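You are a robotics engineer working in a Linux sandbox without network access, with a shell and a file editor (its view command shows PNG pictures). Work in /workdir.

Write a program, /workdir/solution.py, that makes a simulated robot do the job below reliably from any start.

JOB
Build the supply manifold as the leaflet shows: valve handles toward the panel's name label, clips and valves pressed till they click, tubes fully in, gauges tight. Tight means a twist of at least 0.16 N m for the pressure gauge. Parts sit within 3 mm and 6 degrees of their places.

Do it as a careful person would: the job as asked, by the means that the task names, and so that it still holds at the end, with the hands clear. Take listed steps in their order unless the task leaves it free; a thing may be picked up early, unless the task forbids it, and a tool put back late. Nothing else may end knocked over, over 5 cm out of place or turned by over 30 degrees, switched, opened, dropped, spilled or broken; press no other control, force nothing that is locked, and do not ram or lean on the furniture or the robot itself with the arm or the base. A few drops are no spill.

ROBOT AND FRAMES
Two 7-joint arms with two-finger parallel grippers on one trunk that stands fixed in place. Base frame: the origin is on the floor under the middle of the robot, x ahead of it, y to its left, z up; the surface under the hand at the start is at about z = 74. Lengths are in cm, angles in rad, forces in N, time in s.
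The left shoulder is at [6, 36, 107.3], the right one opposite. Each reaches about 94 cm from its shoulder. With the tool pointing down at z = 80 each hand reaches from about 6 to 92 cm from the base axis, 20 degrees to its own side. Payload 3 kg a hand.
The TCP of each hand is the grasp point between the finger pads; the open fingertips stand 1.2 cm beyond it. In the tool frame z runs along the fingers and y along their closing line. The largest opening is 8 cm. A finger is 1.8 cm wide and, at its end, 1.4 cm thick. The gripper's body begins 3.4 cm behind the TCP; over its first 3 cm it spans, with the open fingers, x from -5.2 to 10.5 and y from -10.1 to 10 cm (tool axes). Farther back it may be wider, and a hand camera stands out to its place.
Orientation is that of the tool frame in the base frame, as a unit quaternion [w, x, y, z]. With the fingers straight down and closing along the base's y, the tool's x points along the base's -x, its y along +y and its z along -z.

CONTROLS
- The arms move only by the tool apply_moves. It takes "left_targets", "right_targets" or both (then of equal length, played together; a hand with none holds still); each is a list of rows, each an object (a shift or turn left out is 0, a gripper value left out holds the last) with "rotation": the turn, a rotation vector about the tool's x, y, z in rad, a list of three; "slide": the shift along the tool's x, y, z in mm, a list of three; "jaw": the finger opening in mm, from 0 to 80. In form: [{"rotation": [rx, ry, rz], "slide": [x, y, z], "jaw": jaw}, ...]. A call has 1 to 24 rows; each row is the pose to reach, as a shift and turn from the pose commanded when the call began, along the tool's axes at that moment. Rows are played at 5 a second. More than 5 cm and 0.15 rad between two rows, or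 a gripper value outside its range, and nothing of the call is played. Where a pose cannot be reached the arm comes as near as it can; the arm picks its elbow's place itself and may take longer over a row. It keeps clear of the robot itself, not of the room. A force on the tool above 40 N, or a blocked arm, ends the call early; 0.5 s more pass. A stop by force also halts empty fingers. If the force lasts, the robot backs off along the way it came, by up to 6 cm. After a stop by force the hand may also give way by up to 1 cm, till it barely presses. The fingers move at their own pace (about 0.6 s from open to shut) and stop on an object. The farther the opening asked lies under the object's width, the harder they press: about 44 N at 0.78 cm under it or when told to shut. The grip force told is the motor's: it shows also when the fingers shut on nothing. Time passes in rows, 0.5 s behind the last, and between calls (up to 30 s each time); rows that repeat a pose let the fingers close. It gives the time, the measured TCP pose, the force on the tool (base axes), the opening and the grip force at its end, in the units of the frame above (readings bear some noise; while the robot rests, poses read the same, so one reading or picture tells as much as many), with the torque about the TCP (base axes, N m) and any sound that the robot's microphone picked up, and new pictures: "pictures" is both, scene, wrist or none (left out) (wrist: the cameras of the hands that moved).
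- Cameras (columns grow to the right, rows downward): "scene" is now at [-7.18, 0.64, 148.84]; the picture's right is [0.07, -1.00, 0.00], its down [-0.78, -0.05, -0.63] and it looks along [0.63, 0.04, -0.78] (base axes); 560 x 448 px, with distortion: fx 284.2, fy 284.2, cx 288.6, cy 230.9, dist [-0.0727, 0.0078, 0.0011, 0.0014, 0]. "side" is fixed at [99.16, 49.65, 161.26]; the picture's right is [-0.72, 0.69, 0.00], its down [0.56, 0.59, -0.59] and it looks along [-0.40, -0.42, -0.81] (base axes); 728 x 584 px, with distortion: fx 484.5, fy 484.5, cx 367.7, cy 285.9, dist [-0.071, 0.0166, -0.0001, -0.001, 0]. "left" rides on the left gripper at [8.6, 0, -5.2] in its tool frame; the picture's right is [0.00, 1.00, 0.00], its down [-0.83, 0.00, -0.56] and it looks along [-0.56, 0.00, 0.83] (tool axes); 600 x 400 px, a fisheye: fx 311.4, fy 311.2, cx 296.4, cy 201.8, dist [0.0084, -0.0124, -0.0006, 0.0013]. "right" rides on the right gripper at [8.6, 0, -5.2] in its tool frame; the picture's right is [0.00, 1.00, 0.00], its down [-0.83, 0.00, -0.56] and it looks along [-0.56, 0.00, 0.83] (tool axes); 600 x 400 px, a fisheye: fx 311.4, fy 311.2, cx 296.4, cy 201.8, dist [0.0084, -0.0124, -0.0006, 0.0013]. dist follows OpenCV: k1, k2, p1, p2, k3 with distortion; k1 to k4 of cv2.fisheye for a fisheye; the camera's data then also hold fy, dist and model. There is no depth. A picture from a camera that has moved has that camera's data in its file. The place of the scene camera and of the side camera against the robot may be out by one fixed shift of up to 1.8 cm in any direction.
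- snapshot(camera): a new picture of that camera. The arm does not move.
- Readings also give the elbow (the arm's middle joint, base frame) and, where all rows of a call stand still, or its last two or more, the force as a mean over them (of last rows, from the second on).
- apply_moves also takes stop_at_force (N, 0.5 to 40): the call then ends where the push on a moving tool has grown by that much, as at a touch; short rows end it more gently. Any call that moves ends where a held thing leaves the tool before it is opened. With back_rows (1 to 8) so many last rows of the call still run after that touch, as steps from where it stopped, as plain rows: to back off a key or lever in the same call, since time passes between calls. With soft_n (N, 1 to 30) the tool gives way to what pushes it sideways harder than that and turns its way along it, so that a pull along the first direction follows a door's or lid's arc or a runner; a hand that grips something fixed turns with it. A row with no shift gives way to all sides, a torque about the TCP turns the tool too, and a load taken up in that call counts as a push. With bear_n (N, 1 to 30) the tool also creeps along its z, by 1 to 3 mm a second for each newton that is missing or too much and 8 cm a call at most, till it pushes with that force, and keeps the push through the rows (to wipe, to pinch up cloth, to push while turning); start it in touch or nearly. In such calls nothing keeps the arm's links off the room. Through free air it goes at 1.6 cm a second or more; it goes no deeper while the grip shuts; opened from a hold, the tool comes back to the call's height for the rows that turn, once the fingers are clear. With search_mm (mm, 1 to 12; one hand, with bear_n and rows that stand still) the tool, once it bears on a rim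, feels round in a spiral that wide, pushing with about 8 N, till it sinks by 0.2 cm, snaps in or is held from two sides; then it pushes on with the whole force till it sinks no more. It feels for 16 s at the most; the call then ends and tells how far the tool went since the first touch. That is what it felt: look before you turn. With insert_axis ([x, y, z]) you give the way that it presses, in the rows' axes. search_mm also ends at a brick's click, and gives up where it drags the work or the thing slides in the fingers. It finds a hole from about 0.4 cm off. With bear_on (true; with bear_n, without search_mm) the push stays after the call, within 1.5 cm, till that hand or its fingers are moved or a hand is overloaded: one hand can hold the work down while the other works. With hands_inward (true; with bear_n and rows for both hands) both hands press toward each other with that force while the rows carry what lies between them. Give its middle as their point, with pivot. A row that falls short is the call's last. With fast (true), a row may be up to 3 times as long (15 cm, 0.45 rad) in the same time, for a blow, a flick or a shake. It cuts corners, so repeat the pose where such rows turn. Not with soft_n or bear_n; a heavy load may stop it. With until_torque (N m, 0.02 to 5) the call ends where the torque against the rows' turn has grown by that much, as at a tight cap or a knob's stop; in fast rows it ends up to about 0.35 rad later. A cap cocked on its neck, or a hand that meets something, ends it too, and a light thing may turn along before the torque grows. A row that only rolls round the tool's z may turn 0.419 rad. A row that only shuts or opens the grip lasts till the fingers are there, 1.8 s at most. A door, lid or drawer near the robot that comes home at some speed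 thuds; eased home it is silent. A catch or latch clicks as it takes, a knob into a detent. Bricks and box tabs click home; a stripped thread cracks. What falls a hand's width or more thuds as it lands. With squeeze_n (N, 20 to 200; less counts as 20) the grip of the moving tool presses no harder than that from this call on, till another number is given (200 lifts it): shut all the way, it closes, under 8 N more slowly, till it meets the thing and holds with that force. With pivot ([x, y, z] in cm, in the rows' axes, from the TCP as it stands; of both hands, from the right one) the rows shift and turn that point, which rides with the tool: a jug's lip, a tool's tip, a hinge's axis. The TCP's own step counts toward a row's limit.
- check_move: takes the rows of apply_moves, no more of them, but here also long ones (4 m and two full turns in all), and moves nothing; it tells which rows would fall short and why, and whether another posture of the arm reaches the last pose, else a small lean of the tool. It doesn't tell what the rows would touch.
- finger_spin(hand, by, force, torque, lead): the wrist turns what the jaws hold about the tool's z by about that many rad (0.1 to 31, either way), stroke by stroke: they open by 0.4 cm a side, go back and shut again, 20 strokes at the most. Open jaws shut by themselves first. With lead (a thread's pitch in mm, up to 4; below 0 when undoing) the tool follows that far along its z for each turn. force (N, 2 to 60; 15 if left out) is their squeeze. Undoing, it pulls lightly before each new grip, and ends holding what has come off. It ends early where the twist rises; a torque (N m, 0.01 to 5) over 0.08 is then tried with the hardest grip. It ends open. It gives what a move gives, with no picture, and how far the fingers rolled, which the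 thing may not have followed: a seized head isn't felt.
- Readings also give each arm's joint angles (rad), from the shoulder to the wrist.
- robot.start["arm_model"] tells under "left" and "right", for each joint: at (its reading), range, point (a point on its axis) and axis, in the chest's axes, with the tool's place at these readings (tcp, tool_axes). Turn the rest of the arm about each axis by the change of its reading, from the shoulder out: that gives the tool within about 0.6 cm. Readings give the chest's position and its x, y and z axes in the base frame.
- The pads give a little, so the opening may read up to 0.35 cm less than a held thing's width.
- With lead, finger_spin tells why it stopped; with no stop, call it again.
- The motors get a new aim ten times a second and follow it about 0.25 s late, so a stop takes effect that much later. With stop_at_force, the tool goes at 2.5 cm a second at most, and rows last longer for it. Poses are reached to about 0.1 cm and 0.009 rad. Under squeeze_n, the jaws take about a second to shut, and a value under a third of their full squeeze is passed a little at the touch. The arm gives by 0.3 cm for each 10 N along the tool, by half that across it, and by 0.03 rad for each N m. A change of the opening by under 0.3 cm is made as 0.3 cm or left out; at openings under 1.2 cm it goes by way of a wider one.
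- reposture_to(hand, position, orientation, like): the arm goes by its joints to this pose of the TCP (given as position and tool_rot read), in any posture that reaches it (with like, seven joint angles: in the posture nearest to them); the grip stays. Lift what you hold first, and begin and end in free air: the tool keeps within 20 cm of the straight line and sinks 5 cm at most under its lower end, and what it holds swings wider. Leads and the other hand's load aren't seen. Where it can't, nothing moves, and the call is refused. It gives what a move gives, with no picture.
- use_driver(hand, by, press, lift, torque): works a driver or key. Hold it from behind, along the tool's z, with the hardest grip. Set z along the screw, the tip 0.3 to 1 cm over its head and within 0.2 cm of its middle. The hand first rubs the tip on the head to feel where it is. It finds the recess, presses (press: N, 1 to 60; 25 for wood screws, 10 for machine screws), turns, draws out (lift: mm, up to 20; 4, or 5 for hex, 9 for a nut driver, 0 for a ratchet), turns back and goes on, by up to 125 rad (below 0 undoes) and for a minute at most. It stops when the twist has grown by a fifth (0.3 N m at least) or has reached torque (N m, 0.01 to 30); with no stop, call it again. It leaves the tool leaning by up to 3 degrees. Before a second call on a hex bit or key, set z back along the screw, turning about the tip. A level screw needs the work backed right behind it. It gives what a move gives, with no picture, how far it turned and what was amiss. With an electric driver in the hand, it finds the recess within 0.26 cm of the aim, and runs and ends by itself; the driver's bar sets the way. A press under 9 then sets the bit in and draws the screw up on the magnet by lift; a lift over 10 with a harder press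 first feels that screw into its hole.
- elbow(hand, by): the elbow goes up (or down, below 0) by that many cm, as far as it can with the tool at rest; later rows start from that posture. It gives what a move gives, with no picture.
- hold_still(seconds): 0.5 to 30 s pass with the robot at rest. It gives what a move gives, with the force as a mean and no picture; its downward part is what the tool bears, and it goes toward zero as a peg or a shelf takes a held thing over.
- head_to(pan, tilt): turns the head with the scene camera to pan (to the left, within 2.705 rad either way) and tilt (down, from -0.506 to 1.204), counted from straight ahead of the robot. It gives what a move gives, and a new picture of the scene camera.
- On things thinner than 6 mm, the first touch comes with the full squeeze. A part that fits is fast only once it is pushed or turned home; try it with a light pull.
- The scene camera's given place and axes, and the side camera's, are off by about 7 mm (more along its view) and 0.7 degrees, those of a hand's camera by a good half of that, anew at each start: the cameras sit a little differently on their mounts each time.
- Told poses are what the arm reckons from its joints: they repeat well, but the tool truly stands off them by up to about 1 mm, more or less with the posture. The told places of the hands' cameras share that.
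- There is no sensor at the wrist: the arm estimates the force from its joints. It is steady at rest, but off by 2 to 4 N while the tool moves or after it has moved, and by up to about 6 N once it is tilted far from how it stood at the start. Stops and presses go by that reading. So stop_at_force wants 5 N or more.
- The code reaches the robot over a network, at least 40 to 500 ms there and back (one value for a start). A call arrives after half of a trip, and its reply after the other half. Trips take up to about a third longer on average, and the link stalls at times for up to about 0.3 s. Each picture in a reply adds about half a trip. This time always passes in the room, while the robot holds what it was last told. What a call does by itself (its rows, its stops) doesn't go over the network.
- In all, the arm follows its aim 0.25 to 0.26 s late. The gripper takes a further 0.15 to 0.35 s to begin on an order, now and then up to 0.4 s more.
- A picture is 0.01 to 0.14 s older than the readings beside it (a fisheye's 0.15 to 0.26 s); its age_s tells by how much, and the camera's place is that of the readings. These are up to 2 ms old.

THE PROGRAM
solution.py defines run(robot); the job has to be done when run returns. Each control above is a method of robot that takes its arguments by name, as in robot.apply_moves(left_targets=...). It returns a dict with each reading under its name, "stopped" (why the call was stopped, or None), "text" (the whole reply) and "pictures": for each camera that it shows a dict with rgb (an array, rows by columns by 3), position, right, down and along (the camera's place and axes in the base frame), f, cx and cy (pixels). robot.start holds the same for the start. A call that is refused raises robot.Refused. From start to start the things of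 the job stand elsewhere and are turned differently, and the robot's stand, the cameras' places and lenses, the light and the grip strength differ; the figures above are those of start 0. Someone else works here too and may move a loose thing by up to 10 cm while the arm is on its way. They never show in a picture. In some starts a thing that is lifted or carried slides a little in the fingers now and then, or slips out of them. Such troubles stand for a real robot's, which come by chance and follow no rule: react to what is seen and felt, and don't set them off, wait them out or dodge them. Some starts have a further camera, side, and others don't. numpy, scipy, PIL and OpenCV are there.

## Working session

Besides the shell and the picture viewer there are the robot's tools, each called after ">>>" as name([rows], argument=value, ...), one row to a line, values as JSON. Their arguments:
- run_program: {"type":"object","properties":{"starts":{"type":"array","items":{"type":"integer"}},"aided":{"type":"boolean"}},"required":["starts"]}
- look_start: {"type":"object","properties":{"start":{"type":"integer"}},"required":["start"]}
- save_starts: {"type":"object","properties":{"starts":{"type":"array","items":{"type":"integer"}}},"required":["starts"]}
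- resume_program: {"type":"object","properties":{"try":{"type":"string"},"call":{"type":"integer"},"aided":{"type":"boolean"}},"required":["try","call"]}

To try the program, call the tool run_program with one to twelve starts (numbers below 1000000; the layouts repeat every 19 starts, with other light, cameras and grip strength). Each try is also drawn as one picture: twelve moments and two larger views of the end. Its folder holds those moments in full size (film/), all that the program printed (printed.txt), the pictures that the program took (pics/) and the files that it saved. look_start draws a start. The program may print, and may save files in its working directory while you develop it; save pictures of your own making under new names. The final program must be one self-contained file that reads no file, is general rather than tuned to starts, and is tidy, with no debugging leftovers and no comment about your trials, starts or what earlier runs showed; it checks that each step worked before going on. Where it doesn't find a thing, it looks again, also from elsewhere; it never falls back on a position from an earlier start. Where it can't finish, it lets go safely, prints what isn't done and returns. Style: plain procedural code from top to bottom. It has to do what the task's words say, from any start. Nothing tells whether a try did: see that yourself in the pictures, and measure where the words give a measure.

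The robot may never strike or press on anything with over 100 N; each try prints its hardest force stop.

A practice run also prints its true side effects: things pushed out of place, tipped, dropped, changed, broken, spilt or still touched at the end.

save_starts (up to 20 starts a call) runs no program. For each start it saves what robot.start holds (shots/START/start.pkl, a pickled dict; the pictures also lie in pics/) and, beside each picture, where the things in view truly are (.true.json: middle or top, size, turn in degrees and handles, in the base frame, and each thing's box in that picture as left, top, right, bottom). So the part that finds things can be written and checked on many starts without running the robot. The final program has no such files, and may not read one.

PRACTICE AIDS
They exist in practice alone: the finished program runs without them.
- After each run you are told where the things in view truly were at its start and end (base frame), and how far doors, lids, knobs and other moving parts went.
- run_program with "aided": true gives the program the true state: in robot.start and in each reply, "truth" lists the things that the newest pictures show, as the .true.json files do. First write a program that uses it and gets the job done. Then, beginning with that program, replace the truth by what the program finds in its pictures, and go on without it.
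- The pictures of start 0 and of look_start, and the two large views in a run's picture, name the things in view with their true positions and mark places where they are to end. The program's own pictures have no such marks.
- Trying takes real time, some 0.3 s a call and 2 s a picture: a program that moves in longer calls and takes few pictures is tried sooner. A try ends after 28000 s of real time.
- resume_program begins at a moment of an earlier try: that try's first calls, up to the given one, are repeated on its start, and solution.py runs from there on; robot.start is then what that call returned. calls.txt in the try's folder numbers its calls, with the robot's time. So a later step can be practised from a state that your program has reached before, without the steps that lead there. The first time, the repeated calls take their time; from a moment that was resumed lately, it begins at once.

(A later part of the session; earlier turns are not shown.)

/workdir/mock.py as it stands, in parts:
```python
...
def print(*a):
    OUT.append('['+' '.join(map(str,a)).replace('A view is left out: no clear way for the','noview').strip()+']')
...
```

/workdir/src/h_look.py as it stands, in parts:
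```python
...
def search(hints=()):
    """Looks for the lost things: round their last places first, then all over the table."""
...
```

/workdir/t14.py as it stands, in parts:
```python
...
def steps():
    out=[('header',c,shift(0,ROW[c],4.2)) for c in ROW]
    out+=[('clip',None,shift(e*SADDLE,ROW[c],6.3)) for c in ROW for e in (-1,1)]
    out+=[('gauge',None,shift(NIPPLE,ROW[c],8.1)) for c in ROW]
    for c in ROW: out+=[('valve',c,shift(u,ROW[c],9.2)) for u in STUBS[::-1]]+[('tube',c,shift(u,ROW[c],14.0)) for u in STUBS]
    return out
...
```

```bash
cd /workdir; python3 st.py '019_*' tube | sed 's/ r\[.*T\[/ T[/' | cut -c1-200; awk '/#591 /{f=1} f' runs/019_start387/log.txt | grep -v '^  #' | head -24 | cut -c1-200
```

```text
380 #450 tube l err [ 0.11  0.02 -0.07] 88.04/2 88.01/11 88.01/18 88.00/26 88.00/30 88.00/34 88.00/7 88.02/3 88.02/4 88.02/2 |  sup 0.82  [-0.03  0.    0.04] T[err [0.11 0.02 0.02]  tilt 2/0 z 88.0]
380 #479 tube l err [ 0.07  0.09 -0.07] 88.08/2 88.07/11 88.06/16 88.02/23 87.82/27 87.82/32 87.82/32 87.83/8 87.83/3 87.83/1 87.83/2 |  sup 0.70  [ 0.03 -0.03  0.  ] T[err [0.05 0.   0.18]  tilt 1/1 
380 #516 tube l err [-0.1  -0.09 -0.07] 88.03/4 87.97/10 87.91/16 87.90/23 87.90/31 87.90/31 87.91/4 87.93/0 87.98/-0 |  sup 0.94  [ 0.04 -0.    0.02] T[err [ 0.08 -0.04  0.01]  tilt 2/1 z 88.0]
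380 #744 tube r err [-0.02  0.03  0.03] 89.84/-1! S87.95/4 87.95/7 87.95/13 87.95/20 87.95/25 87.95/30 87.94/31 87.95/8 87.95/3 87.95/-0 87.95/-0 |  sup 0.81  [-0.   -0.02  0.  ] T[err [0.02 0.03 0.05
380 #777 tube r err [-0.07  0.11  0.02] 89.78/-0! S87.81/7 87.81/14 87.80/22 87.79/28 87.78/31 87.78/30 87.78/7 87.78/3 87.79/-0 87.78/-0 |  sup 0.81  [-0.19  0.01 -0.07] T[err [-0.23  0.09  0.15]  ti
380 #808 tube r err [-0.03 -0.    0.07] 88.00/-1 87.93/4 87.93/14 87.92/21 87.92/29 87.92/28 87.91/4 87.92/0 |  sup 0.91  [-0.03  0.01 -0.  ] T[err [-0.03 -0.01  0.07]  tilt 0/1 z 88.0]
382 #448 tube l err [-0.01 -0.03 -0.04] 88.04/2 88.04/8 88.04/13 88.02/19 87.98/25 87.97/31 87.97/33 87.98/12 87.99/6 87.99/5 87.99/3 |  sup 0.93  [-0.04 -0.01  0.01] T[err [0.03 0.05 0.01]  tilt 1/1 
382 #479 tube r err [-0.04 -0.   -0.1 ] 88.03/4 88.02/10 88.04/16 88.03/23 87.98/27 87.97/31 87.97/32 87.99/8 87.99/3 87.99/2 87.99/0 |  sup 0.76  [ 0.03  0.01 -0.06] T[err [-0.09  0.   -0.05]  tilt 1
382 #509 tube l err [ 0.01  0.03 -0.03] 88.10/6 88.09/11 88.03/17 88.02/23 87.86/24 87.82/29 87.82/34 87.82/34 87.82/11 87.83/4 87.82/3 87.82/3 |  sup 0.91  [-0.14 -0.02 -0.09] T[err [ 0.04 -0.02  0.0
382 #667 tube r err [-0.11 -0.01 -0.03] 87.97/-0 87.96/6 87.93/13 87.92/19 87.82/25 87.82/28 87.82/30 87.82/7 87.82/2 87.89/-0 |  sup 0.95  [-0.11 -0.02 -0.08] T[err [-0.07 -0.02  0.02]  tilt 2/0 z 88
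382 #695 tube r err [ 0.04 -0.07 -0.09] 88.05/-0 88.07/8 88.03/14 88.03/23 88.02/29 88.02/30 87.97/8 87.98/1 87.98/1 |  sup 0.88  [-0.08 -0.   -0.03] T[err [ 0.1  -0.02  0.03]  tilt 2/0 z 88.0]
382 #725 tube r err [ 0.15  0.03 -0.53] 90.33/-3! S88.53/4 88.53/8 88.53/13 88.52/21 88.51/27 88.48/30 88.48/30 88.49/6 88.50/2 88.51/-2 88.50/-1 |  sup 0.67  [ 0.09 -0.01 -0.03] T[err [ 0.2   0.05 -0
383 #505 tube l err [ 0.06  0.06 -0.12] 88.08/2 88.08/9 88.07/14 88.06/21 88.06/26 88.05/32 88.04/33 88.06/12 88.06/5 88.06/4 88.06/3 |  sup 0.92  [0.02 0.   0.02] T[err [ 0.02  0.08 -0.05]  tilt 0/0 
383 #535 tube l err [ 0.03 -0.05 -0.1 ] 88.01/3 88.01/9 88.03/16 88.02/22 88.01/28 88.01/31 88.01/30 87.97/9 87.98/3 87.98/1 87.99/0 |  sup 0.90  [-0.01 -0.02 -0.01] T[err [ 0.07 -0.05  0.  ]  tilt 2/
383 #576 tube r err [-0.02  0.02 -0.05] 88.36/4 88.34/10 88.27/15 88.26/21 88.26/26 88.26/30 88.25/33 88.25/33 88.25/14 88.25/8 88.27/4 88.27/2 |  sup 0.87  [-0.07  0.01  0.06] T[err [0.1  0.01 0.04] 
383 #751 tube r err [-0.08  0.06 -0.06] 88.03/5 88.03/12 88.03/20 88.02/25 88.02/30 88.00/32 88.02/8 88.03/3 88.03/2 88.07/1 |  sup 0.78  [0.01 0.02 0.02] T[err [-0.11  0.   -0.05]  tilt 0/1 z 88.0]
383 #817 tube l err [-0.08 -0.01  0.05] 88.00/3 88.00/10 87.99/16 87.95/23 87.95/29 87.94/33 87.94/32 87.91/8 87.92/3 |  sup 0.69  [ 0.   -0.   -0.03] T[err [-0.06 -0.06  0.05]  tilt 1/0 z 88.0]
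383 #860 tube l err [-0.07  0.03 -0.  ] 87.97/2 87.96/8 87.94/16 87.94/20 87.83/27 87.73/3 87.73/1 |  sup 0.93  [-0.07 -0.04 -0.16] T[err [-0.01  0.01  0.11]  tilt 2/1 z 88.0]
384 #495 tube l err [0.04 0.08 0.02] 89.82/2! S87.98/6 87.98/9 87.98/15 87.98/22 87.97/28 87.97/33 87.97/32 87.96/10 87.96/4 87.97/0 |  sup 0.92  [ 0.04 -0.01  0.05] T[err [0.09 0.02 0.08]  tilt 0/0 z
384 #525 tube l err [ 0.06  0.01 -0.  ] 87.93/2 87.92/6 87.91/13 87.89/17 87.89/24 87.89/29 87.88/31 87.88/31 87.89/11 87.89/6 87.89/3 87.89/3 |  sup 0.85  [0.06 0.   0.06] T[err [ 0.14 -0.01  0.17]  
384 #555 tube l err [-0.06  0.01 -0.08] 88.07/3 88.06/9 88.06/13 88.00/18 87.99/24 87.98/29 87.98/31 87.98/32 87.98/12 87.98/6 87.98/5 87.98/1 |  sup 0.96  [-0.06 -0.   -0.01] T[err [-0.05  0.05  0.02
384 #746 tube l err [-0.01 -0.04 -0.03] 88.11/4 88.10/11 88.01/16 88.01/23 88.00/28 88.00/31 87.99/32 87.99/9 88.00/2 88.00/3 |  sup 0.52  [-0.03  0.02 -0.01] T[err [-0.05  0.03 -0.01]  tilt 1/0 z 88.
384 #835 tube l err [-0.05 -0.   -0.03] 87.97/3 87.96/8 87.96/15 87.96/20 87.95/26 87.95/31 87.94/29 87.94/10 87.92/4 87.92/2 87.92/-0 |  sup 0.79  [ 0.04  0.01 -0.04] T[err [-0.03 -0.05  0.04]  tilt 
384 #865 tube l err [0.   0.02 0.03] 87.97/2 87.95/6 87.95/13 87.92/17 87.91/22 87.91/28 87.90/30 87.90/30 87.88/13 87.89/6 87.89/4 87.89/2 |  sup 0.69  [-0.04  0.01 -0.03] T[err [ 0.03 -0.01  0.07]  
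385 #457 tube l err [-0.12  0.07  0.02] 89.80/1! S87.94/5 87.94/8 87.94/13 87.93/19 87.93/24 87.93/30 87.92/32 87.92/32 87.93/13 87.94/6 87.94/4 87.94/1 |  sup 0.81  [ 0.05 -0.01  0.03] T[err [-0.05  
385 #491 tube l err [-0.01  0.05 -0.04] 88.06/4 88.05/9 88.03/15 87.99/20 87.99/26 87.98/29 87.98/32 87.98/32 87.96/14 87.96/6 87.97/3 87.96/1 |  sup 0.84  [-0.    0.   -0.02] T[err [0.02 0.07 0.01]  
385 #521 tube l err [-0.    0.06 -0.08] 88.01/4 88.00/10 87.99/15 87.96/21 87.95/26 87.86/30 87.86/32 87.86/31 87.89/13 87.88/5 87.88/3 |  sup 0.91  [-0.15  0.01 -0.05] T[err [0.   0.03 0.06]  tilt 2/
385 #695 tube r err [-0.09  0.   -0.  ] 88.07/1 88.03/7 88.02/14 88.00/19 88.00/24 87.99/30 87.99/32 88.00/11 88.00/5 88.00/2 88.00/1 |  sup 0.74  [-0.03 -0.02  0.03] T[err [-0.07  0.03  0.03]  tilt 2
385 #733 tube l err [-0.09  0.06  0.05] 88.04/4 87.97/9 87.96/15 87.95/21 87.92/27 87.92/32 87.91/32 87.93/9 87.93/5 87.91/2 87.90/2 |  sup 0.72  [-0.06 -0.01 -0.02] T[err [-0.15  0.06  0.08]  tilt 1/
385 #766 tube l err [-0.11  0.09  0.05] 89.78/2! S87.92/6 87.92/8 87.91/14 87.90/20 87.83/24 87.81/31 87.81/33 87.80/12 87.80/4 87.80/3 87.80/2 |  sup 0.67  [-0.06 -0.   -0.06] T[err [-0.11  0.08  0.1
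387 #552 tube r err [ 0.1   0.06 -0.05] 88.01/4 88.00/9 88.00/15 87.98/22 87.97/27 87.98/31 87.95/30 87.94/31 87.95/14 87.95/6 87.95/3 87.95/2 |  sup 0.86  [0.06 0.   0.02] T[err [0.24 0.05 0.07]  til
387 #581 tube r err [0.24 0.04 0.01] 88.04/2 88.03/9 87.97/13 87.97/19 87.96/25 87.95/28 86.63/12 86.63/7 86.63/4 |  sup 0.73  [-0.    0.02  0.06] T[err [0.35 0.02 1.43]  tilt 2/0 z 88.0]
387 #619 tube l err [-0.19 -0.04  0.48] 71.48/1! S70.46/8 70.45/8 70.43/13 70.41/17 70.38/23 70.34/28 70.31/29 70.26/29 70.21/12 70.21/6 70.23/3 70.43/-1 |  sup 0.93  [-0.01  0.02  0.24] T[err [-0.07 
387 #651 tube l err [-0.07 -0.12  0.04] 89.92/-1! S87.92/4 87.92/3 87.92/8 87.91/13 87.91/17 87.91/22 87.90/27 87.89/28 87.63/27 87.62/29 87.21/25 87.21/13 87.22/5 87.22/2 87.22/1 |  sup 0.57  [-0.03 
387 #817 tube r err [-0.04  0.11 -0.1 ] 88.06/5 88.05/11 88.02/15 88.00/20 88.00/27 87.99/31 88.02/33 87.99/10 87.99/5 87.99/3 87.99/2 |  sup 0.86  [ 0.11  0.02 -0.01] T[err [0.08 0.17 0.  ]  tilt 2/0
387 #847 tube r err [-0.13  0.06 -0.07] 88.03/4 88.02/8 88.00/16 88.00/21 87.99/27 87.96/31 87.65/30 87.65/33 87.65/33 87.65/10 87.65/7 87.65/4 |  sup 0.91  [-0.11  0.03 -0.03] T[err [-0.15  0.09  0.3
387 #884 tube r err [-0.15 -0.09  0.08] 89.61/3! S87.75/7 87.75/9 87.75/14 87.75/19 87.74/24 87.74/30 87.73/30 87.73/12 87.73/4 87.71/1 87.71/1 |  sup 0.85  [-0.04  0.03 -0.09] T[err [-0.24 -0.13  0.0
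391 #480 tube l err [-0.08  0.18 -0.01] 89.93/1! S87.94/8 87.93/11 87.93/17 87.92/24 87.92/30 87.91/33 87.91/35 87.93/12 87.93/7 87.93/4 |  sup 0.91  [0.03 0.   0.01] T[err [-0.04  0.12  0.08]  tilt 0
391 #510 tube l err [-0.01  0.19 -0.09] 88.03/6 88.03/14 88.02/20 88.01/27 88.01/33 88.01/32 88.02/9 88.02/5 88.02/4 |  sup 0.92  [ 0.14 -0.01  0.01] T[err [ 0.14  0.12 -0.  ]  tilt 1/2 z 88.0]
391 #537 tube l err [-0.04 -0.06 -0.08] 88.09/3 88.07/12 88.07/19 88.07/27 88.05/30 87.77/30 87.76/33 87.77/3 87.77/3 87.77/2 |  sup 0.85  [-0.24  0.02 -0.06] T[err [-0.09  0.01  0.21]  tilt 3/1 z 88.
391 #714 tube r err [-0.11 -0.04 -0.03] 87.95/4 87.95/10 87.95/17 87.94/22 87.91/30 87.90/31 87.90/33 87.93/10 87.95/4 87.95/3 87.96/1 |  sup 0.88  [ 0.06 -0.01  0.02] T[err [-0.02  0.    0.07]  tilt 
391 #743 tube r err [-0.07  0.02  0.02] 89.76/1! S87.78/8 87.78/15 87.78/21 87.78/29 87.78/34 87.77/33 87.76/11 87.76/4 |  sup 0.82  [-0.1  -0.02 -0.06] T[err [-0.25  0.03  0.18]  tilt 2/1 z 88.0]
391 #792 tube r err [-0.02 -0.01 -0.06] 88.03/3 88.02/10 88.02/18 88.00/25 87.89/29 87.89/31 87.88/4 87.88/1 |  sup 0.92  [-0.04 -0.03 -0.06] T[err [-0.01  0.07  0.11]  tilt 1/0 z 88.0]
fit_held: tube sup 0.73 moved in tool [-0.    0.02  0.06] r[0.4 1.8 0. ] now [76.61 -9.17 86.57] r[  0.5   1.6 -87.2] T[err [0.35 0.02 1.43] dyaw 102 tilt 2/0 z 88.0]
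!! push_from_above: the right hand did not get to its aim (stopped in row 4 (right hand): the force on the tool changed by as much as was asked; the commanded pose now lies on the row's line, as far a
!! mount: the right hand did not get to its aim (stopped in row 4 (right hand): the force on the tool changed by as much as was asked; the commanded pose now lies on the row's line, as far along as th
!! advance: the right hand did not get to its aim (stopped in row 4 (right hand): the force on the tool changed by as much as was asked; the commanded pose now lies on the row's line, as far along as 
== checkpoint 596
plan_step: 1.1s cost 0.9 tube at [76.61 -9.17 86.57] r[  0.5   1.6 -87.2] right w1.58 grasp [0.  0.  2.2] r[-180.    0.    0.] lean 2 way None mounting True goal [76.59 -9.26 88.02] r[  0.    0.  -87.
astray: t0.62/30 | [0.   0.26 0.12] r[-6.8 -2.1  0.1]
astray: t0.74/36 | [ 0.1  -0.48  0.21] r[ 4.7  1.3 -0. ]
fit_held: tube sup 0.66 moved in tool [-0.14 -0.02 -0.47] r[-0.5 -5.1 -0. ] now [76.62 -9.01 91.33] r[  2.8   3.7 -87.2] DOUBT T[err [-0.5   0.05  0.66] dyaw 102 tilt 4/0 z 92.0]
pick: DONE
fit_panel: sup 0.76/154 moved [0.04 0.12 0.02] r[-0. -0.  0.]
astray: v0.75/58 | [ 0.01 -0.1   0.02] r[ 1.   0.  -0.6]
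fit_held: tube sup 0.90 moved in tool [ 0.35 -0.   -0.19] r[ 0.2 -0.9  0. ] now [76.73 -9.57 93.21] r[  0.4   1.  -87.8] DOUBT T[err [-0.15 -0.07  0.38] dyaw 87 tilt 1/4 z 93.6]
!! travel: no clear way for the left hand
!! travel: no clear way for the left hand
!! travel: no clear way for the left hand
side_views: 0
fit_panel: sup 0.75/146 moved [-0.  0. -0.] r[0. 0. 0.]
astray: v0.75/58 | [-0. -0.  0.] r[-0. -0.  0.]
fit_held: tube sup 0.89 moved in tool [-0.02  0.    0.01] r[0.2 0.8 0. ] now [76.72 -9.53 93.21] r[  0.1   0.2 -87.3] DOUBT T[err [-0.2  -0.07  0.38] dyaw 88 tilt 0/4 z 93.6]
fit_panel: sup 0.76/134 moved [ 0.    0.02 -0.01] r[0. 0. 0.]
astray: v0.65/50 | [-0.   -0.01 -0.01] r[-0.3  0.   0.9]
fit_held: tube sup 0.87 moved in tool [ 0.02 -0.02 -0.  ] r[-0.2 -0.9  0. ] now [76.72 -9.49 90.45] r[  0.4   1.1 -88. ] DOUBT T[err [-0.14 -0.05  0.44] dyaw 86 tilt 1/4 z 90.9]
!! travel: no clear way for the left hand
```

```bash
cd /workdir; for s in 380 382 383 384 385 387 391; do echo "$s: $(grep '^sits_on_seat' runs/019_start$s/log.txt | sed 's/ panel T.*//' | awk '{print}' | python3 -c "
import sys,re
o=[]
for l in sys.stdin:
    m=re.search(r'(True|False) sup ([\d.]+)/(\d+) off \[(.*?)\] r\[(.*?)\](.*)',l); d=[float(x) for x in m[4].split()]; r=[float(x) for x in m[5].split()]; t=re.search(r'dyaw (\S+).* z ([\d.]+)',m[6])
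    o.append(f\"{m[1][0]}{m[2][1:]}:{max(map(abs,d)):.2f}\"+(f\"/{r[2]:.0f}\" if abs(r[2])<20 else '')+(f\"({t[1]})\" if t and 83<float(t[2])<83.6 else ''))
print(' '.join(o))")"; done; grep -A8 '== checkpoint' runs/019_start387/log.txt | grep -c . ; for s in 380 382 383 384 385 387 391; do grep -B3 '^inspect' runs/019_start$s/log.txt | grep astray | cut -c1-220; done
```

```text
380: T.75:0.05/0 T.77:0.05/0 T.93:0.04/0 T.91:0.05/0 T.74:0.03/0 T.96:0.05/-1 T.92:0.09/-0 T.93:0.10/-0 T.73:0.12/1(-0) T.74:0.05/1(1) T.78:0.10/0(-0) T.97:0.08/0 T.76:0.09/-0 T.95:0.08/-0 T.77:0.06/0 T.78:0.12/-1 T.72:0.06/-1(-1) T.83:0.16/-0 T.89:0.18/-0 T.96:0.23/-0
382: T.72:0.21/0 T.81:0.14/0 T.86:0.06/-0 T.96:0.08/0 F.70:0.20/-0 T.81:0.07/0 T.95:0.02/0 T.90:0.09/0 T.85:0.09/-0(-0) T.67:0.05/0(0) T.78:0.19/-2(1) T.94:0.14/-0 T.93:0.03/0 T.91:0.04/0 T.82:0.02/-0 T.81:0.07/-1 T.84:0.16/1(1) T.91:0.15/0 T.90:0.21/-0 T.93:0.14/0
383: T.79:0.20/-0 T.76:0.12/0 T.86:0.06/0 T.94:0.10/0 T.94:0.04/-0 T.85:0.07/0 T.92:0.04/0 T.89:0.12/0 T.60:0.03/-2(0) T.68:0.05/-0(1) T.75:0.09/-0(-0) T.94:0.08/0 T.94:0.12/0 T.93:0.09/-0 T.74:0.18/-0 T.80:0.06/-0 T.74:0.05/-1(-1) T.88:0.14/0 T.75:0.20/0 T.94:0.15/0
384: T.66:0.14/0 T.78:0.05/-0 T.91:0.05/0 T.93:0.03/-0 T.88:0.04/-0 T.87:0.05/0 T.90:0.08/0 T.82:0.10/0 T.74:0.11/1(0) T.73:0.05/1(0) T.72:0.06/1(0) T.96:0.06/-0 T.97:0.09/0 T.98:0.12/0 T.71:0.02/-0 T.76:0.10/-1 T.80:0.06/1(-1) T.84:0.10/-0 T.87:0.12/0 T.84:0.06/0
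385: T.76:0.10/0 T.75:0.06/-0 T.89:0.05/1 T.96:0.06/-0 T.85:0.06/-0 T.86:0.09/0 T.91:0.11/-0 T.93:0.10/-0 T.63:0.06/-0(1) T.79:0.08/-0(-0) T.78:0.13/1(1) T.85:0.03/-0 T.93:0.11/-0 T.86:0.16/0 T.79:0.03/0 T.70:0.11/1(-0) T.78:0.05/-0 T.91:0.14/-0 T.75:0.21/-0 T.78:0.18/-0
387: T.76:0.05/0 T.78:0.07/0 T.91:0.04/-1 T.97:0.05/-0 T.89:0.04/-0 T.75:0.03/0 T.92:0.08/-0 T.94:0.11/0 T.58:0.06/-0(-1) T.73:0.06/-0(1) T.78:0.08/0(-0) T.82:0.14/0 T.97:0.09/-1 T.94:0.11/-0 T.77:0.03/0 T.84:0.03/-0 T.84:0.03/1(-1) T.92:0.08/0 T.89:0.12/-0 T.91:0.14/0
391: T.82:0.06/0 T.73:0.09/-0 T.95:0.05/-0 T.85:0.03/0 T.68:0.04/-0 T.91:0.03/-0 T.90:0.12/-0 T.90:0.13/0 T.81:0.03/-0(-0) T.78:0.19/-0(1) T.70:0.31/-0(-1) T.87:0.25/0 T.96:0.15/-0 T.88:0.21/0 T.78:0.02/-0 T.84:0.04/0 T.75:0.07/-1(-1) T.95:0.04/0 F.86:0.34/0 T.86:0.16/0 T.92:0.21/-0
259
astray: h0.58/264 h0.52/282 c0.90/125 c0.85/101 c0.82/127 c0.79/104 g0.86/188 g0.83/178 v0.74/184 v0.71/186 v0.72/207 t0.85/130 t0.80/142 t0.88/145 v0.74/182 v0.79/170 v0.71/175 t0.85/150 t0.80/142 t0.80/155 | 
astray: h0.63/286 h0.54/274 c0.80/97 c0.86/134 c0.77/107 c0.80/139 g0.88/217 g0.87/213 v0.73/187 v0.73/186 v0.76/198 t0.89/147 t0.90/134 t0.89/135 v0.75/173 v0.75/182 v0.69/185 t0.91/162 t0.90/156 t0.88/142 | 
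astray: h0.66/282 h0.53/274 c0.85/121 c0.84/112 c0.79/127 c0.73/113 g0.84/195 g0.85/199 v0.68/191 v0.70/193 v0.70/217 t0.88/139 t0.91/149 t0.91/157 v0.71/185 v0.75/180 v0.61/192 t0.85/162 t0.88/165 t0.79/149 | 
astray: h0.67/223 h0.62/229 c0.81/72 c0.88/114 c0.82/93 c0.87/113 g0.88/165 g0.87/178 v0.78/177 v0.77/166 v0.71/150 t0.83/107 t0.84/107 t0.90/100 v0.72/166 v0.75/148 v0.73/148 t0.85/125 t0.79/131 t0.85/102 | 
astray: h0.60/233 h0.54/229 c0.81/107 c0.83/92 c0.76/110 c0.83/92 g0.86/154 g0.85/153 v0.69/164 v0.69/170 v0.71/181 t0.89/114 t0.83/114 t0.85/129 v0.73/162 v0.81/156 v0.68/153 t0.82/131 t0.84/125 t0.84/131 | 
astray: h0.62/258 h0.56/243 c0.84/85 c0.83/122 c0.82/94 c0.68/119 g0.83/184 g0.82/186 v0.64/177 v0.62/173 v0.69/182 t0.83/139 t0.85/125 t0.87/114 v0.74/169 v0.73/173 v0.68/160 t0.89/150 t0.88/145 t0.89/119 | 
astray: h0.60/280 h0.63/262 c0.84/127 c0.85/117 c0.82/136 c0.78/101 g0.78/175 g0.82/186 v0.71/178 v0.69/176 v0.67/173 t0.86/158 t0.90/145 t0.85/140 v0.69/182 v0.67/174 v0.72/176 t0.84/144 t0.81/157 t0.84/147 | 
```

```bash
cd /workdir; python3 st.py '019_*' valve clip | python3 -c "
import sys,re
for l in sys.stdin:
    a=l.split('|')[0].split(); steps=[x for x in a if '/' in x]; k=[i for i,x in enumerate(steps) if '*' in x]
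    print(a[0],a[1],a[2][0],(re.search(r'err (\[.*?\])',l.split('|')[0]) or ['',''])[1].replace(' ','',0),steps[0],'S' if any('S' in x for x in steps) else '',steps[k[0]-1]+' '+steps[k[0]] if k else 'NOCLICK '+' '.join(steps),end=' ; ')
" | fold -w 4000; echo; grep -h 'handle_offset' runs/019_*/log.txt | awk '{printf "%s ",$2}'
```

```text
380 #137 c  80.51/3  80.49/10 80.39/18* ; 380 #162 c [-0.02 -0.05 -0.02] 80.57/2!  80.55/14 80.47/21* ; 380 #188 c  80.62/5  80.62/5 80.49/10* ; 380 #209 c [ 0.08  0.04 -0.02] 80.53/5  80.52/10 80.41/14* ; 380 #323 v [0.09 0.04 0.03] 83.81/-1!  83.63/15 83.28/16* ; 380 #362 v [ 0.05  0.04 -0.  ] 83.76/-1!  83.57/18 83.23/16* ; 380 #422 v [ 0.07  0.04 -0.03] 83.72/-1!  83.67/11 83.38/11* ; 380 #573 v  83.84/1!  83.64/17 83.27/17* ; 380 #637 v  83.91/2!  83.70/16 83.38/17* ; 380 #721 v [0.1  0.03 0.05] 83.76/-1!  83.67/11 83.27/10* ; 382 #152 c [ 0.06 -0.06 -0.06] 80.64/7  80.62/13 80.50/18* ; 382 #175 c [-0.04 -0.1   0.  ] 80.55/0!  80.52/13 80.43/19* ; 382 #200 c  80.53/4  80.51/11 80.40/14* ; 382 #224 c  80.57/0!  80.50/18 80.43/23* ; 382 #324 v [0.02 0.1  0.01] 83.86/-0!  83.69/16 83.31/17* ; 382 #371 v [ 0.05  0.01 -0.09] 83.89/-0!  83.41/13 83.32/18* ; 382 #421 v [-0.06  0.11 -0.02] 85.04/-0! S 83.62/12 83.28/11* ; 382 #572 v  83.81/-1!  83.62/17 83.28/16* ; 382 #598 v  84.31/-4! S S83.46/6 83.38/10* ; 382 #641 v [-0.05 -0.09  0.03] 83.78/-4!  83.40/10 83.23/15* ; 383 #123 c [ 0.02 -0.03 -0.03] 80.57/6  80.55/12 80.44/18* ; 383 #146 c  80.54/7  80.53/13 80.41/19* ; 383 #191 c  80.57/6  80.53/14 80.42/19* ; 383 #218 c [-0.02  0.05  0.06] 80.53/2!  80.48/18 80.41/24* ; 383 #306 v [ 0.01  0.03 -0.16] 83.87/-2!  83.76/15 83.35/14* ; 383 #412 v [-0.03  0.   -0.01] 83.87/3!  83.67/18 83.33/16* ; 383 #478 v [ 0.1   0.04 -0.03] 83.79/0!  83.76/12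 83.39/12* ; 383 #635 v  83.80/2!  83.62/20 83.25/19* ; 383 #681 v  83.79/2!  83.68/20 83.32/17* ; 383 #724 v [ 0.04  0.05 -0.06] 83.80/0!  83.69/14 83.29/14* ; 384 #133 c  80.52/0!  80.49/10 80.38/15* ; 384 #161 c [-0.08 -0.05 -0.1 ] 80.61/6  80.60/13 80.50/20* ; 384 #205 c  80.50/4  80.49/8 80.40/12* ; 384 #228 c [-0.14  0.05  0.01] 80.52/2!  80.49/17 80.39/22* ; 384 #382 v [ 0.01  0.02 -0.01] 83.79/-1!  83.66/13 83.28/13* ; 384 #421 v [ 0.07  0.04 -0.08] 83.81/-1!  83.57/15 83.24/15* ; 384 #464 v [ 0.04  0.06 -0.06] 83.85/-3!  83.54/18 83.23/18* ; 384 #592 v  83.87/-3!  83.72/11 83.40/10* ; 384 #618 v  83.91/0!  83.72/16 83.32/14* ; 384 #717 v [-0.01  0.04  0.04] 83.76/1!  83.66/14 83.30/14* ; 385 #136 c [-0.11  0.1   0.02] 81.15/3! S 80.52/14 80.41/18* ; 385 #163 c  80.52/4  80.47/15 80.37/18* ; 385 #189 c  80.58/3  80.56/14 80.45/17* ; 385 #218 c [-0.04  0.   -0.08] 80.58/5  80.56/18 80.47/22* ; 385 #331 v [ 0.1   0.05 -0.05] 83.82/1!  83.42/20 83.05/0* ; 385 #373 v [ 0.06 -0.06  0.02] 83.80/0!  83.68/14 83.35/14* ; 385 #425 v [ 0.05 -0.03  0.02] 84.29/-2! S 83.46/12 83.28/14* ; 385 #562 v  83.82/-0!  83.72/15 83.26/14* ; 385 #621 v [ 0.03 -0.01 -0.02] 84.12/-4!  83.60/27 83.28/25* ; 385 #669 v  83.90/2!  83.69/17 83.31/16* ; 387 #161 c  80.53/5  80.51/11 80.41/14* ; 387 #186 c  80.51/5  80.47/21 80.36/26* ; 387 #234 c [-0.07  0.04 -0.03] 80.57/5  80.54/11 80.43/16* ; 387 #284 c [0.01 0.14 0.01] 80.52/3!  80.50/15 80.39/20* ; 387 #430 v [-0.09  0.14 -0.03] 83.83/2!  83.57/21 83.25/20* ; 387 #476 v [ 0.18  0.04 -0.06] 84.12/2!  83.66/14 83.28/12* ; 387 #518 v [-0.08 -0.08  0.05] 83.81/-2!  83.66/15 83.24/14* ; 387 #698 v  83.72/2!  83.61/18 83.16/16* ; 387 #738 v  83.82/-2!  83.57/15 83.26/15* ; 387 #787 v [ 0.06  0.17 -0.12] 83.82/-1!  83.69/13 83.32/14* ; 391 #159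 c [0.09 0.07 0.06] 80.49/7  80.49/7 80.39/14* ; 391 #181 c  81.14/3! S 80.46/16 80.37/19* ; 391 #216 c  80.58/3!  80.54/19 80.43/24* ; 391 #245 c [-0.03  0.12  0.06] 80.52/3!  80.44/14 80.32/17* ; 391 #348 v [ 0.03 -0.03 -0.04] 83.81/2!  83.64/17 83.30/17* ; 391 #396 v [ 0.02  0.21 -0.13] 83.84/2!  83.49/14 83.37/21* ; 391 #453 v [ 0.07 -0.07 -0.03] 83.78/-0!  83.64/16 83.29/17* ; 391 #577 v  83.74/-0!  83.61/17 83.26/17* ; 391 #622 v  83.79/1!  83.48/14 83.26/17* ; 391 #685 v [ 0.05 -0.04  0.05] 83.81/-0!  83.62/18 83.27/17* ; 
0.024 0.015 -0.052 -0.014 0.028 0.039 0.025 0.048 0.028 -0.054 0.037 0.024 -0.049 0.022 -0.041 -0.027 0.025 0.041 -0.001 0.048 0.056 -0.043 -0.032 0.041 0.044 -0.091 -0.074 -0.016 0.014 0.062 0.062 -0.042 -0.076 -0.037 0.036 0.042 
```

```bash
cd /workdir; cut -c1-170 src/e_see.py
```

```text
# ---------------------------------------------------------------- pictures

def camera_pose(view):
    return view.told @ state.mount[view.camera] @ view.nudge


def project(view, points, camera=None):
    """Pixel columns and rows of points in the base frame."""
    camera = camera_pose(view) if camera is None else camera
    x, y, z = np.moveaxis(((points - camera[:3, 3]) @ camera[:3, :3]).astype(np.float32), -1, 0)
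    k = view.lens["dist"]
    if view.lens["model"] == "fisheye":
        radius = np.sqrt(x * x + y * y) + 1e-9
        angle = np.arctan2(radius, z)
        square = angle * angle
        scale = angle * (1 + square * (k[0] + square * (k[1] + square * (k[2] + square * k[3])))) / radius
    else:
        z = np.maximum(z, 1e-3)
        square = np.minimum((x * x + y * y) / (z * z), 2.0)
        scale = (1 + square * (k[0] + square * (k[1] + square * k[4]))) / z
    return view.lens["cx"] + view.lens["f"] * scale * x, view.lens["cy"] + view.lens["fy"] * scale * y


def sample(image, columns, rows):
    """The image's values at a two-dimensional array of places; 0 outside."""
    return cv2.remap(image, columns.astype(np.float32), rows.astype(np.float32), cv2.INTER_LINEAR)


def pixel_rays(view, columns, rows):
    """Rays of a hand camera through pixels, in the camera's axes."""
    pixels = np.stack([columns, rows], -1)
    flat = (pixels - [view.lens["cx"], view.lens["cy"]]) / [view.lens["f"], view.lens["fy"]]
    angles = np.linspace(0, 1.4, 50)
    bent = angles * (1 + sum(k * angles ** (2 * power + 2) for power, k in enumerate(view.lens["dist"])))
    angle = np.interp(norm(flat), bent, angles)[..., None]
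    return np.concatenate([unit(flat) * np.sin(angle), np.cos(angle)], -1)


TABLE_GREEN = np.array([92.0, 107.0, 91.0])
SHADES = {"green": [(62, 72, 60), (80, 92, 78), (95, 110, 94), (103, 119, 102)],
          "wood": [(98, 74, 47), (128, 98, 64), (156, 122, 84), (163, 129, 89), (173, 139, 98), (190, 152, 108)],
          "brass": [(67, 58, 21), (85, 50, 10), (115, 67, 15), (122, 76, 22), (129, 83, 28), (137, 94, 36),
                    (170, 126, 55), (213, 168, 81), (236, 204, 109), (258, 255, 185)],
          "copper": [(110, 46, 6), (133, 63, 18), (139, 73, 30), (184, 109, 57)],
          "red": [(70, 11, 7), (97, 35, 21), (126, 35, 24), (106, 53, 35), (141, 47, 37), (156, 69, 62), (211, 140, 134)],
          "blue": [(8, 20, 47), (44, 43, 55), (38, 47, 73), (73, 59, 62), (43, 67, 120), (59, 78, 125), (142, 154, 188)],
          "black": [(16, 16, 14), (31, 22, 15), (45, 22, 4), (39, 36, 32), (68, 66, 65)],
          "white": [(180, 173, 163), (213, 204, 193), (250, 238, 222)]}


def hue_space(colours):
    """Colours as brightness and two tints, scaled so that 1 is a slight difference."""
    total = colours.sum(-1) + 45
    red, green, blue = np.moveaxis(colours, -1, 0)
    return np.stack([5 * np.log(total), 55 * (red - green) / total, 40 * (green - blue) / total], -1)


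@functools.lru_cache(None)
def colour_table():
    """For each colour, in steps of 4, how much it looks like each material."""
    colours = hue_space(4 * np.indices((80, 80, 80), np.float32).reshape(3, -1).T + 2)
    likeness = [sum((1 + ((colours - shade) ** 2).sum(1) / 5) ** -4 for shade in hue_space(np.float32(SHADES[name])))
                for name in COLOURS[:-1]]
    likeness = np.stack(likeness + [np.full(len(colours), 0.004, np.float32)], 1)
    return np.round(255 * likeness / likeness.sum(1, keepdims=True)).astype(np.uint8)


def white_balance(pictures):
    """The gains that give the table its usual green."""
    pixels = np.concatenate([cv2.blur(rgb, (5, 5))[::4, ::4].reshape(-1, 3) for rgb in pictures]).astype(float)
    red, green, blue = pixels.T
    return TABLE_GREEN / np.median(pixels[(green > 1.04 * red) & (green > blue) & (green < 1.5 * red)], 0)


def read_colours(view):
    """Gives a view its balanced light and its materials' shares."""
    balanced = (view.rgb * state.gain[view.camera]).astype(np.float32)
    view.light = cv2.GaussianBlur(balanced ** 2, (0, 0), 0.7)
    view.shares = colour_table()[np.minimum(cv2.GaussianBlur(balanced, (0, 0), 0.7) / 4, 79).astype(int) @ [6400, 80, 1]]
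    return view


FIELD = math.cos(1.04)


def open_pixels(view):
    """Where a hand camera's picture shows the room and not the hands."""
    height, width = view.rgb.shape[:2]
    rays = pixel_rays(view, *np.meshgrid(np.arange(1.5, width, 4), np.arange(1.5, height, 4))).reshape(-1, 3)
    camera = camera_pose(view)
    free = (cast(screens(view), camera[:3, 3], rays @ camera[:3, :3].T)[1] < 0) & (rays[:, 2] > FIELD)
    return cv2.resize(free.reshape(-1, width // 4).astype(np.uint8), (width, height), interpolation=cv2.INTER_NEAREST)


def new_view(camera, picture, hands=None, loads=()):
    told = frame(picture["position"], picture["along"], picture["right"])
    return SimpleNamespace(camera=camera, told=told, nudge=np.eye(4), lens=picture, rgb=picture["rgb"], hands=hands,
                           loads=loads)


def screens(view, things=()):
    """The solids of the hands in a view, and of what they carried, unless that is one of the things."""
    return np.concatenate([view.hands] + [solids for load, solids in view.loads if not among(load, things)])


def hand_solids(tool, width, own):
    solids = np.concatenate([finger_shape(width), PALM[:1] if own else PALM])
    return placed(tool, solids, 0.1 if own else 0.25)


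# ---------------------------------------------------------------- fitting shapes to edges in the pictures

def outline(thing, eye):
    """Points on the outlines of a thing's solids as seen from the eye, their outward normals and their solids."""
    eye = place(inverse(thing.pose), [eye])[0]
    samples, owners = thing.rims
    sight = samples[:, 0] - eye
    turning = (samples[:, 2] * sight).sum(1) * (samples[:, 3] * sight).sum(1) < 0
    samples, normals = samples[turning], unit(np.cross(sight, samples[:, 1]))[turning]
    normals *= np.sign((normals * (samples[:, 2] + samples[:, 3])).sum(1))[:, None]
    points, normals, owners = [samples[:, 0]], [normals], [owners[turning]]
    for index in np.nonzero(thing.solids["round"] & (thing.solids["half"][:, 2] > 0.1))[0]:
        where, (radius, _, half) = thing.solids["pose"][index], thing.solids["half"][index]
        x, y, _ = (eye - where[:3, 3]) @ where[:3, :3]
        angles = math.atan2(y, x) + np.array([-1, 1]) * math.acos(radius / max(math.hypot(x, y), radius))
        count = math.ceil(2 * half / thing.spacing)
        out = np.repeat(np.cos(angles)[:, None] * X + np.sin(angles)[:, None] * Y, count, 0)
        along = np.tile((2 * np.arange(count) + 1) / count - 1, 2)[:, None] * half * Z
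        points.append(place(where, radius * out + along))
        normals.append(out @ where[:3, :3].T)
        owners.append(np.full(2 * count, index))
    return place(thing.pose, np.concatenate(points)), np.concatenate(normals) @ thing.pose[:3, :3].T, np.concatenate(owners)


def in_sight(view, points, things=()):
    camera, (columns, rows), (height, width) = camera_pose(view), project(view, points), view.rgb.shape[:2]
    sight = points - camera[:3, 3]
    framed = (columns > 1) & (columns < width - 2) & (rows > 1) & (rows < height - 2) & (unit(sight) @ camera[:3, 2] > FIELD)
    return framed & (cast(screens(view, things), camera[:3, 3], unit(sight))[0] > norm(sight))


def scenery(things):
    """The solids of the things and of the table, and the index of each thing's first solid."""
    solids = [placed(thing.pose, thing.solids) for thing in things] + [state.table]
    return np.concatenate(solids), np.cumsum([0] + [len(own) for own in solids])


def expected_edges(view, things, solids, firsts):
    """The borders between materials that the things should show in a view."""
    eye = camera_pose(view)[:3, 3]
    outlines = [outline(thing, eye) for thing in things]
    points, normals, owners = (np.concatenate(part) for part in zip(*outlines))
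    which = np.repeat(np.arange(len(things)), [len(part[0]) for part in outlines])
    owners = owners + firsts[which]
    pixel = norm(points - eye) / view.lens["f"]
    keep = np.all([in_sight(view, points + way * pixel[:, None] * normals, things) for way in (-4, 4)], 0)
    points, normals, owners, which, pixel = (part[keep] for part in (points, normals, owners, which, pixel))
    aside, solids = 1.3 * pixel[:, None] * normals, np.concatenate([solids, screens(view, things)])
    depth, first = cast(solids, eye, unit(np.concatenate([points - aside, points + aside]) - eye))
    (_, depth), (inner, outer) = depth.reshape(2, -1), first.reshape(2, -1)
    inside, outside = solids["colour"][owners], np.where(outer < 0, len(COLOURS) - 1, solids["colour"][outer])
    keep = (inner == owners) & (inside != outside) & (inside < len(COLOURS) - 1) & (depth > norm(points - eye) - 0.5)
    # White looks like wood in the shade, so its border with black is looked for from the black side.
    swap = (inside == COLOURS.index("white")) & (outside == COLOURS.index("black"))
    inside[swap], outside[swap], normals[swap] = outside[swap], inside[swap], -normals[swap]
    spacing = np.array([thing.spacing for thing in things])[which]
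    edges = dict(points=points, normals=normals, which=which, owners=owners, pixel=pixel, inside=inside,
                 outside=outside, worth=np.minimum(spacing / pixel / 6, 1.0))
    return SimpleNamespace(view=view, **{name: part[keep] for name, part in edges.items()})


def find_edges(edges, reach):
    """Looks across each expected border for the real one: its offset in pixels, and how clear it is."""
    view, steps, every = edges.view, np.arange(-reach - 3, reach + 4), np.arange(len(edges.points))
    columns, rows = project(view, edges.points[:, None] + steps[:, None] * (edges.pixel[:, None] * edges.normals)[:, None])
    light = sample(view.light, columns, rows)
    height, width = view.rgb.shape[:2]
    spots = np.clip(np.rint(rows).astype(int), 0, height - 1), np.clip(np.rint(columns).astype(int), 0, width - 1)
    inside, outside = (view.shares[(*spots, colour[:, None])] / 255 for colour in (edges.inside, edges.outside))
    outside[edges.outside == len(COLOURS) - 1] = 0.7
    count = 2 * reach + 1
    before = np.maximum(inside[:, :count], inside[:, 1:count + 1])
    after = 1 - np.minimum(inside[:, 5:-1], inside[:, 6:])
    fitting = before * after * (0.4 + 0.6 * np.maximum(outside[:, 5:-1], outside[:, 6:]))
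    fitting *= (spots[0][:, 6:] % (height - 1) > 0) & (spots[1][:, 6:] % (width - 1) > 0)
    change = norm(light[:, 3:-1] - light[:, 1:-3])
    peak, contrast = change[:, 1:-1], change[:, 1:-1] / np.sqrt(4 * light[:, 3:-3].mean(2) + 100)
    clear = fitting * (peak >= change[:, :-2]) * (peak > change[:, 2:]) * contrast / (contrast + 10)
    best = (clear * np.sqrt(contrast) * np.exp(-(steps[3:-3] / reach) ** 2)).argmax(1)
    left, middle, right = (change[every, best + step] for step in range(3))
    edges.offsets = best - reach + np.clip(0.5 * (right - left) / np.maximum(2 * middle - left - right, 1e-6), -1, 1)
    edges.clear = clear[every, best]


def small_move(step):
    return moved(spin(step[3:]), step[:3])


def move_vector(step):
    return np.concatenate([step[:3, 3], turn_vector(step)])


def prior(thing, expected, about, spreads):
    """The belief that a thing is at a pose, give or take shifts and turns along the axes of the pose `about`."""
    seen = inverse(about) @ expected
    turned = seen[:3, :3]
    carry = np.block([[turned, np.cross(seen[:3, 3], turned.T).T], [np.zeros((3, 3)), turned]])
    return thing, expected, carry.T @ np.diag(1 / np.square(spreads)) @ carry


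def refine(views, things, others=(), reaches=(6, 4, 3, 2), priors=(), calibrate=False):
    """Moves the things till their outlines lie on the pictures' edges; gives the edges of the last round.

    Each view may give a little, as the arm's reckoning does; with `calibrate`, the cameras' places on their
    mounts are fitted as well.
    """
    first_view, first_mount = 6 * len(things), 6 * (len(things) + len(views))
    size, found = first_mount + 6 * len(ARMS), []
    for reach in reaches:
        solids, firsts = scenery([*things, *others])
        found = [expected_edges(view, things, solids, firsts) for view in views]
        slopes, measured = [], [edges for edges in found if len(edges.points)]
        for edges in measured:
            find_edges(edges, reach)
            number, camera = [view is edges.view for view in views].index(True), camera_pose(edges.view)
            slope = np.zeros((len(edges.points), size), np.float32)
            for index, thing in enumerate(things):
                own = edges.which == index
                slope[own, 6 * index:6 * index + 6] = leverage(thing.pose, edges.points[own], edges.normals[own])
            shake = -leverage(camera, edges.points, edges.normals)
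            slope[:, first_view + 6 * number:][:, :6] = shake
            if calibrate:
                slope[:, first_mount + 6 * ARMS.index(edges.view.camera):][:, :6] = shake
            slopes.append(slope / edges.pixel[:, None].astype(np.float32))
        if not slopes:
            break
        spreads = [[1.5] * 3 + [0.4] * 3] * len(things) + [VIEW_SPREAD] * len(views) + [MOUNT_SPREAD] * len(ARMS)
        strayed = [np.zeros(6)] * len(things) + [move_vector(view.nudge) for view in views]
        strayed += [move_vector(state.mount[arm]) * calibrate for arm in ARMS]
        blocks = [np.diag(1 / np.square(spread)) for spread in spreads]
        for thing, expected, block in priors:
            index = [thing is other for other in things].index(True)
            blocks[index], strayed[index] = block, move_vector(inverse(expected) @ thing.pose)
        stiffness, strayed = block_diag(*blocks), np.concatenate(strayed)
        slope, offsets = np.concatenate(slopes), np.concatenate([edges.offsets for edges in measured])
        trust, step = np.concatenate([edges.clear * edges.worth for edges in measured]) / 0.5 ** 2, np.zeros(size)
        for scale in (reach, reach / 2, reach / 3):
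            weighted = slope * (trust / (1 + ((offsets - slope @ step) / scale) ** 2) ** 2)[:, None].astype(np.float32)
            step = np.linalg.solve(weighted.T @ slope + stiffness, weighted.T @ offsets - stiffness @ strayed)
        for edges, slope in zip(measured, slopes):
            edges.offsets = edges.offsets - slope @ step
        moves = [small_move(part) for part in step.reshape(-1, 6)]
        for thing, move in zip(things, moves):
            thing.pose = thing.pose @ move
        for view, move in zip(views, moves[len(things):]):
            view.nudge = view.nudge @ move
        for arm, move in zip(ARMS, moves[-2:]):
            state.mount[arm] = state.mount[arm] @ move
    return [edges for edges in found if len(edges.points)]


VIEW_SPREAD = [0.03] * 3 + [0.001] * 3
MOUNT_SPREAD = [0.4] * 3 + [0.008] * 3


def leverage(where, points, normals):
    """How far points go along their normals for small shifts and turns about a pose's own axes."""
    points, normals = (points - where[:3, 3]) @ where[:3, :3], normals @ where[:3, :3]
    return np.concatenate([normals, np.cross(points, normals)], 1)


def support(found, index=0):
    """The share of a thing's expected borders that the pictures show, and how much border was expected."""
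    seen = expected = 0.0
    for edges in found:
        own, astray = edges.which == index, edges.offsets / np.maximum(1.3, 0.07 / edges.pixel)
        seen += (edges.worth * np.minimum(edges.clear / 0.4, 1) / (1 + astray ** 4))[own].sum()
        expected += edges.worth[own].sum()
    return seen / (expected + 1), expected



def bareness(views, thing):
    """The share of a thing's place in the views that shows bare table or wood instead."""
    solids, firsts = scenery([thing, *neighbours(thing)])
    points, bare = place(thing.pose, thing.points), []
    for view in views:
        eye = camera_pose(view)[:3, 3]
        first = cast(solids, eye, unit(points - eye))[1]
        shown = in_sight(view, points, [thing]) & (first >= 0) & (first < firsts[1])
        bare += list(sample(view.shares, *project(view, points[None]))[0, shown, :2].sum(1) / 255)
    return sum(bare) / (len(bare) + 5)
```

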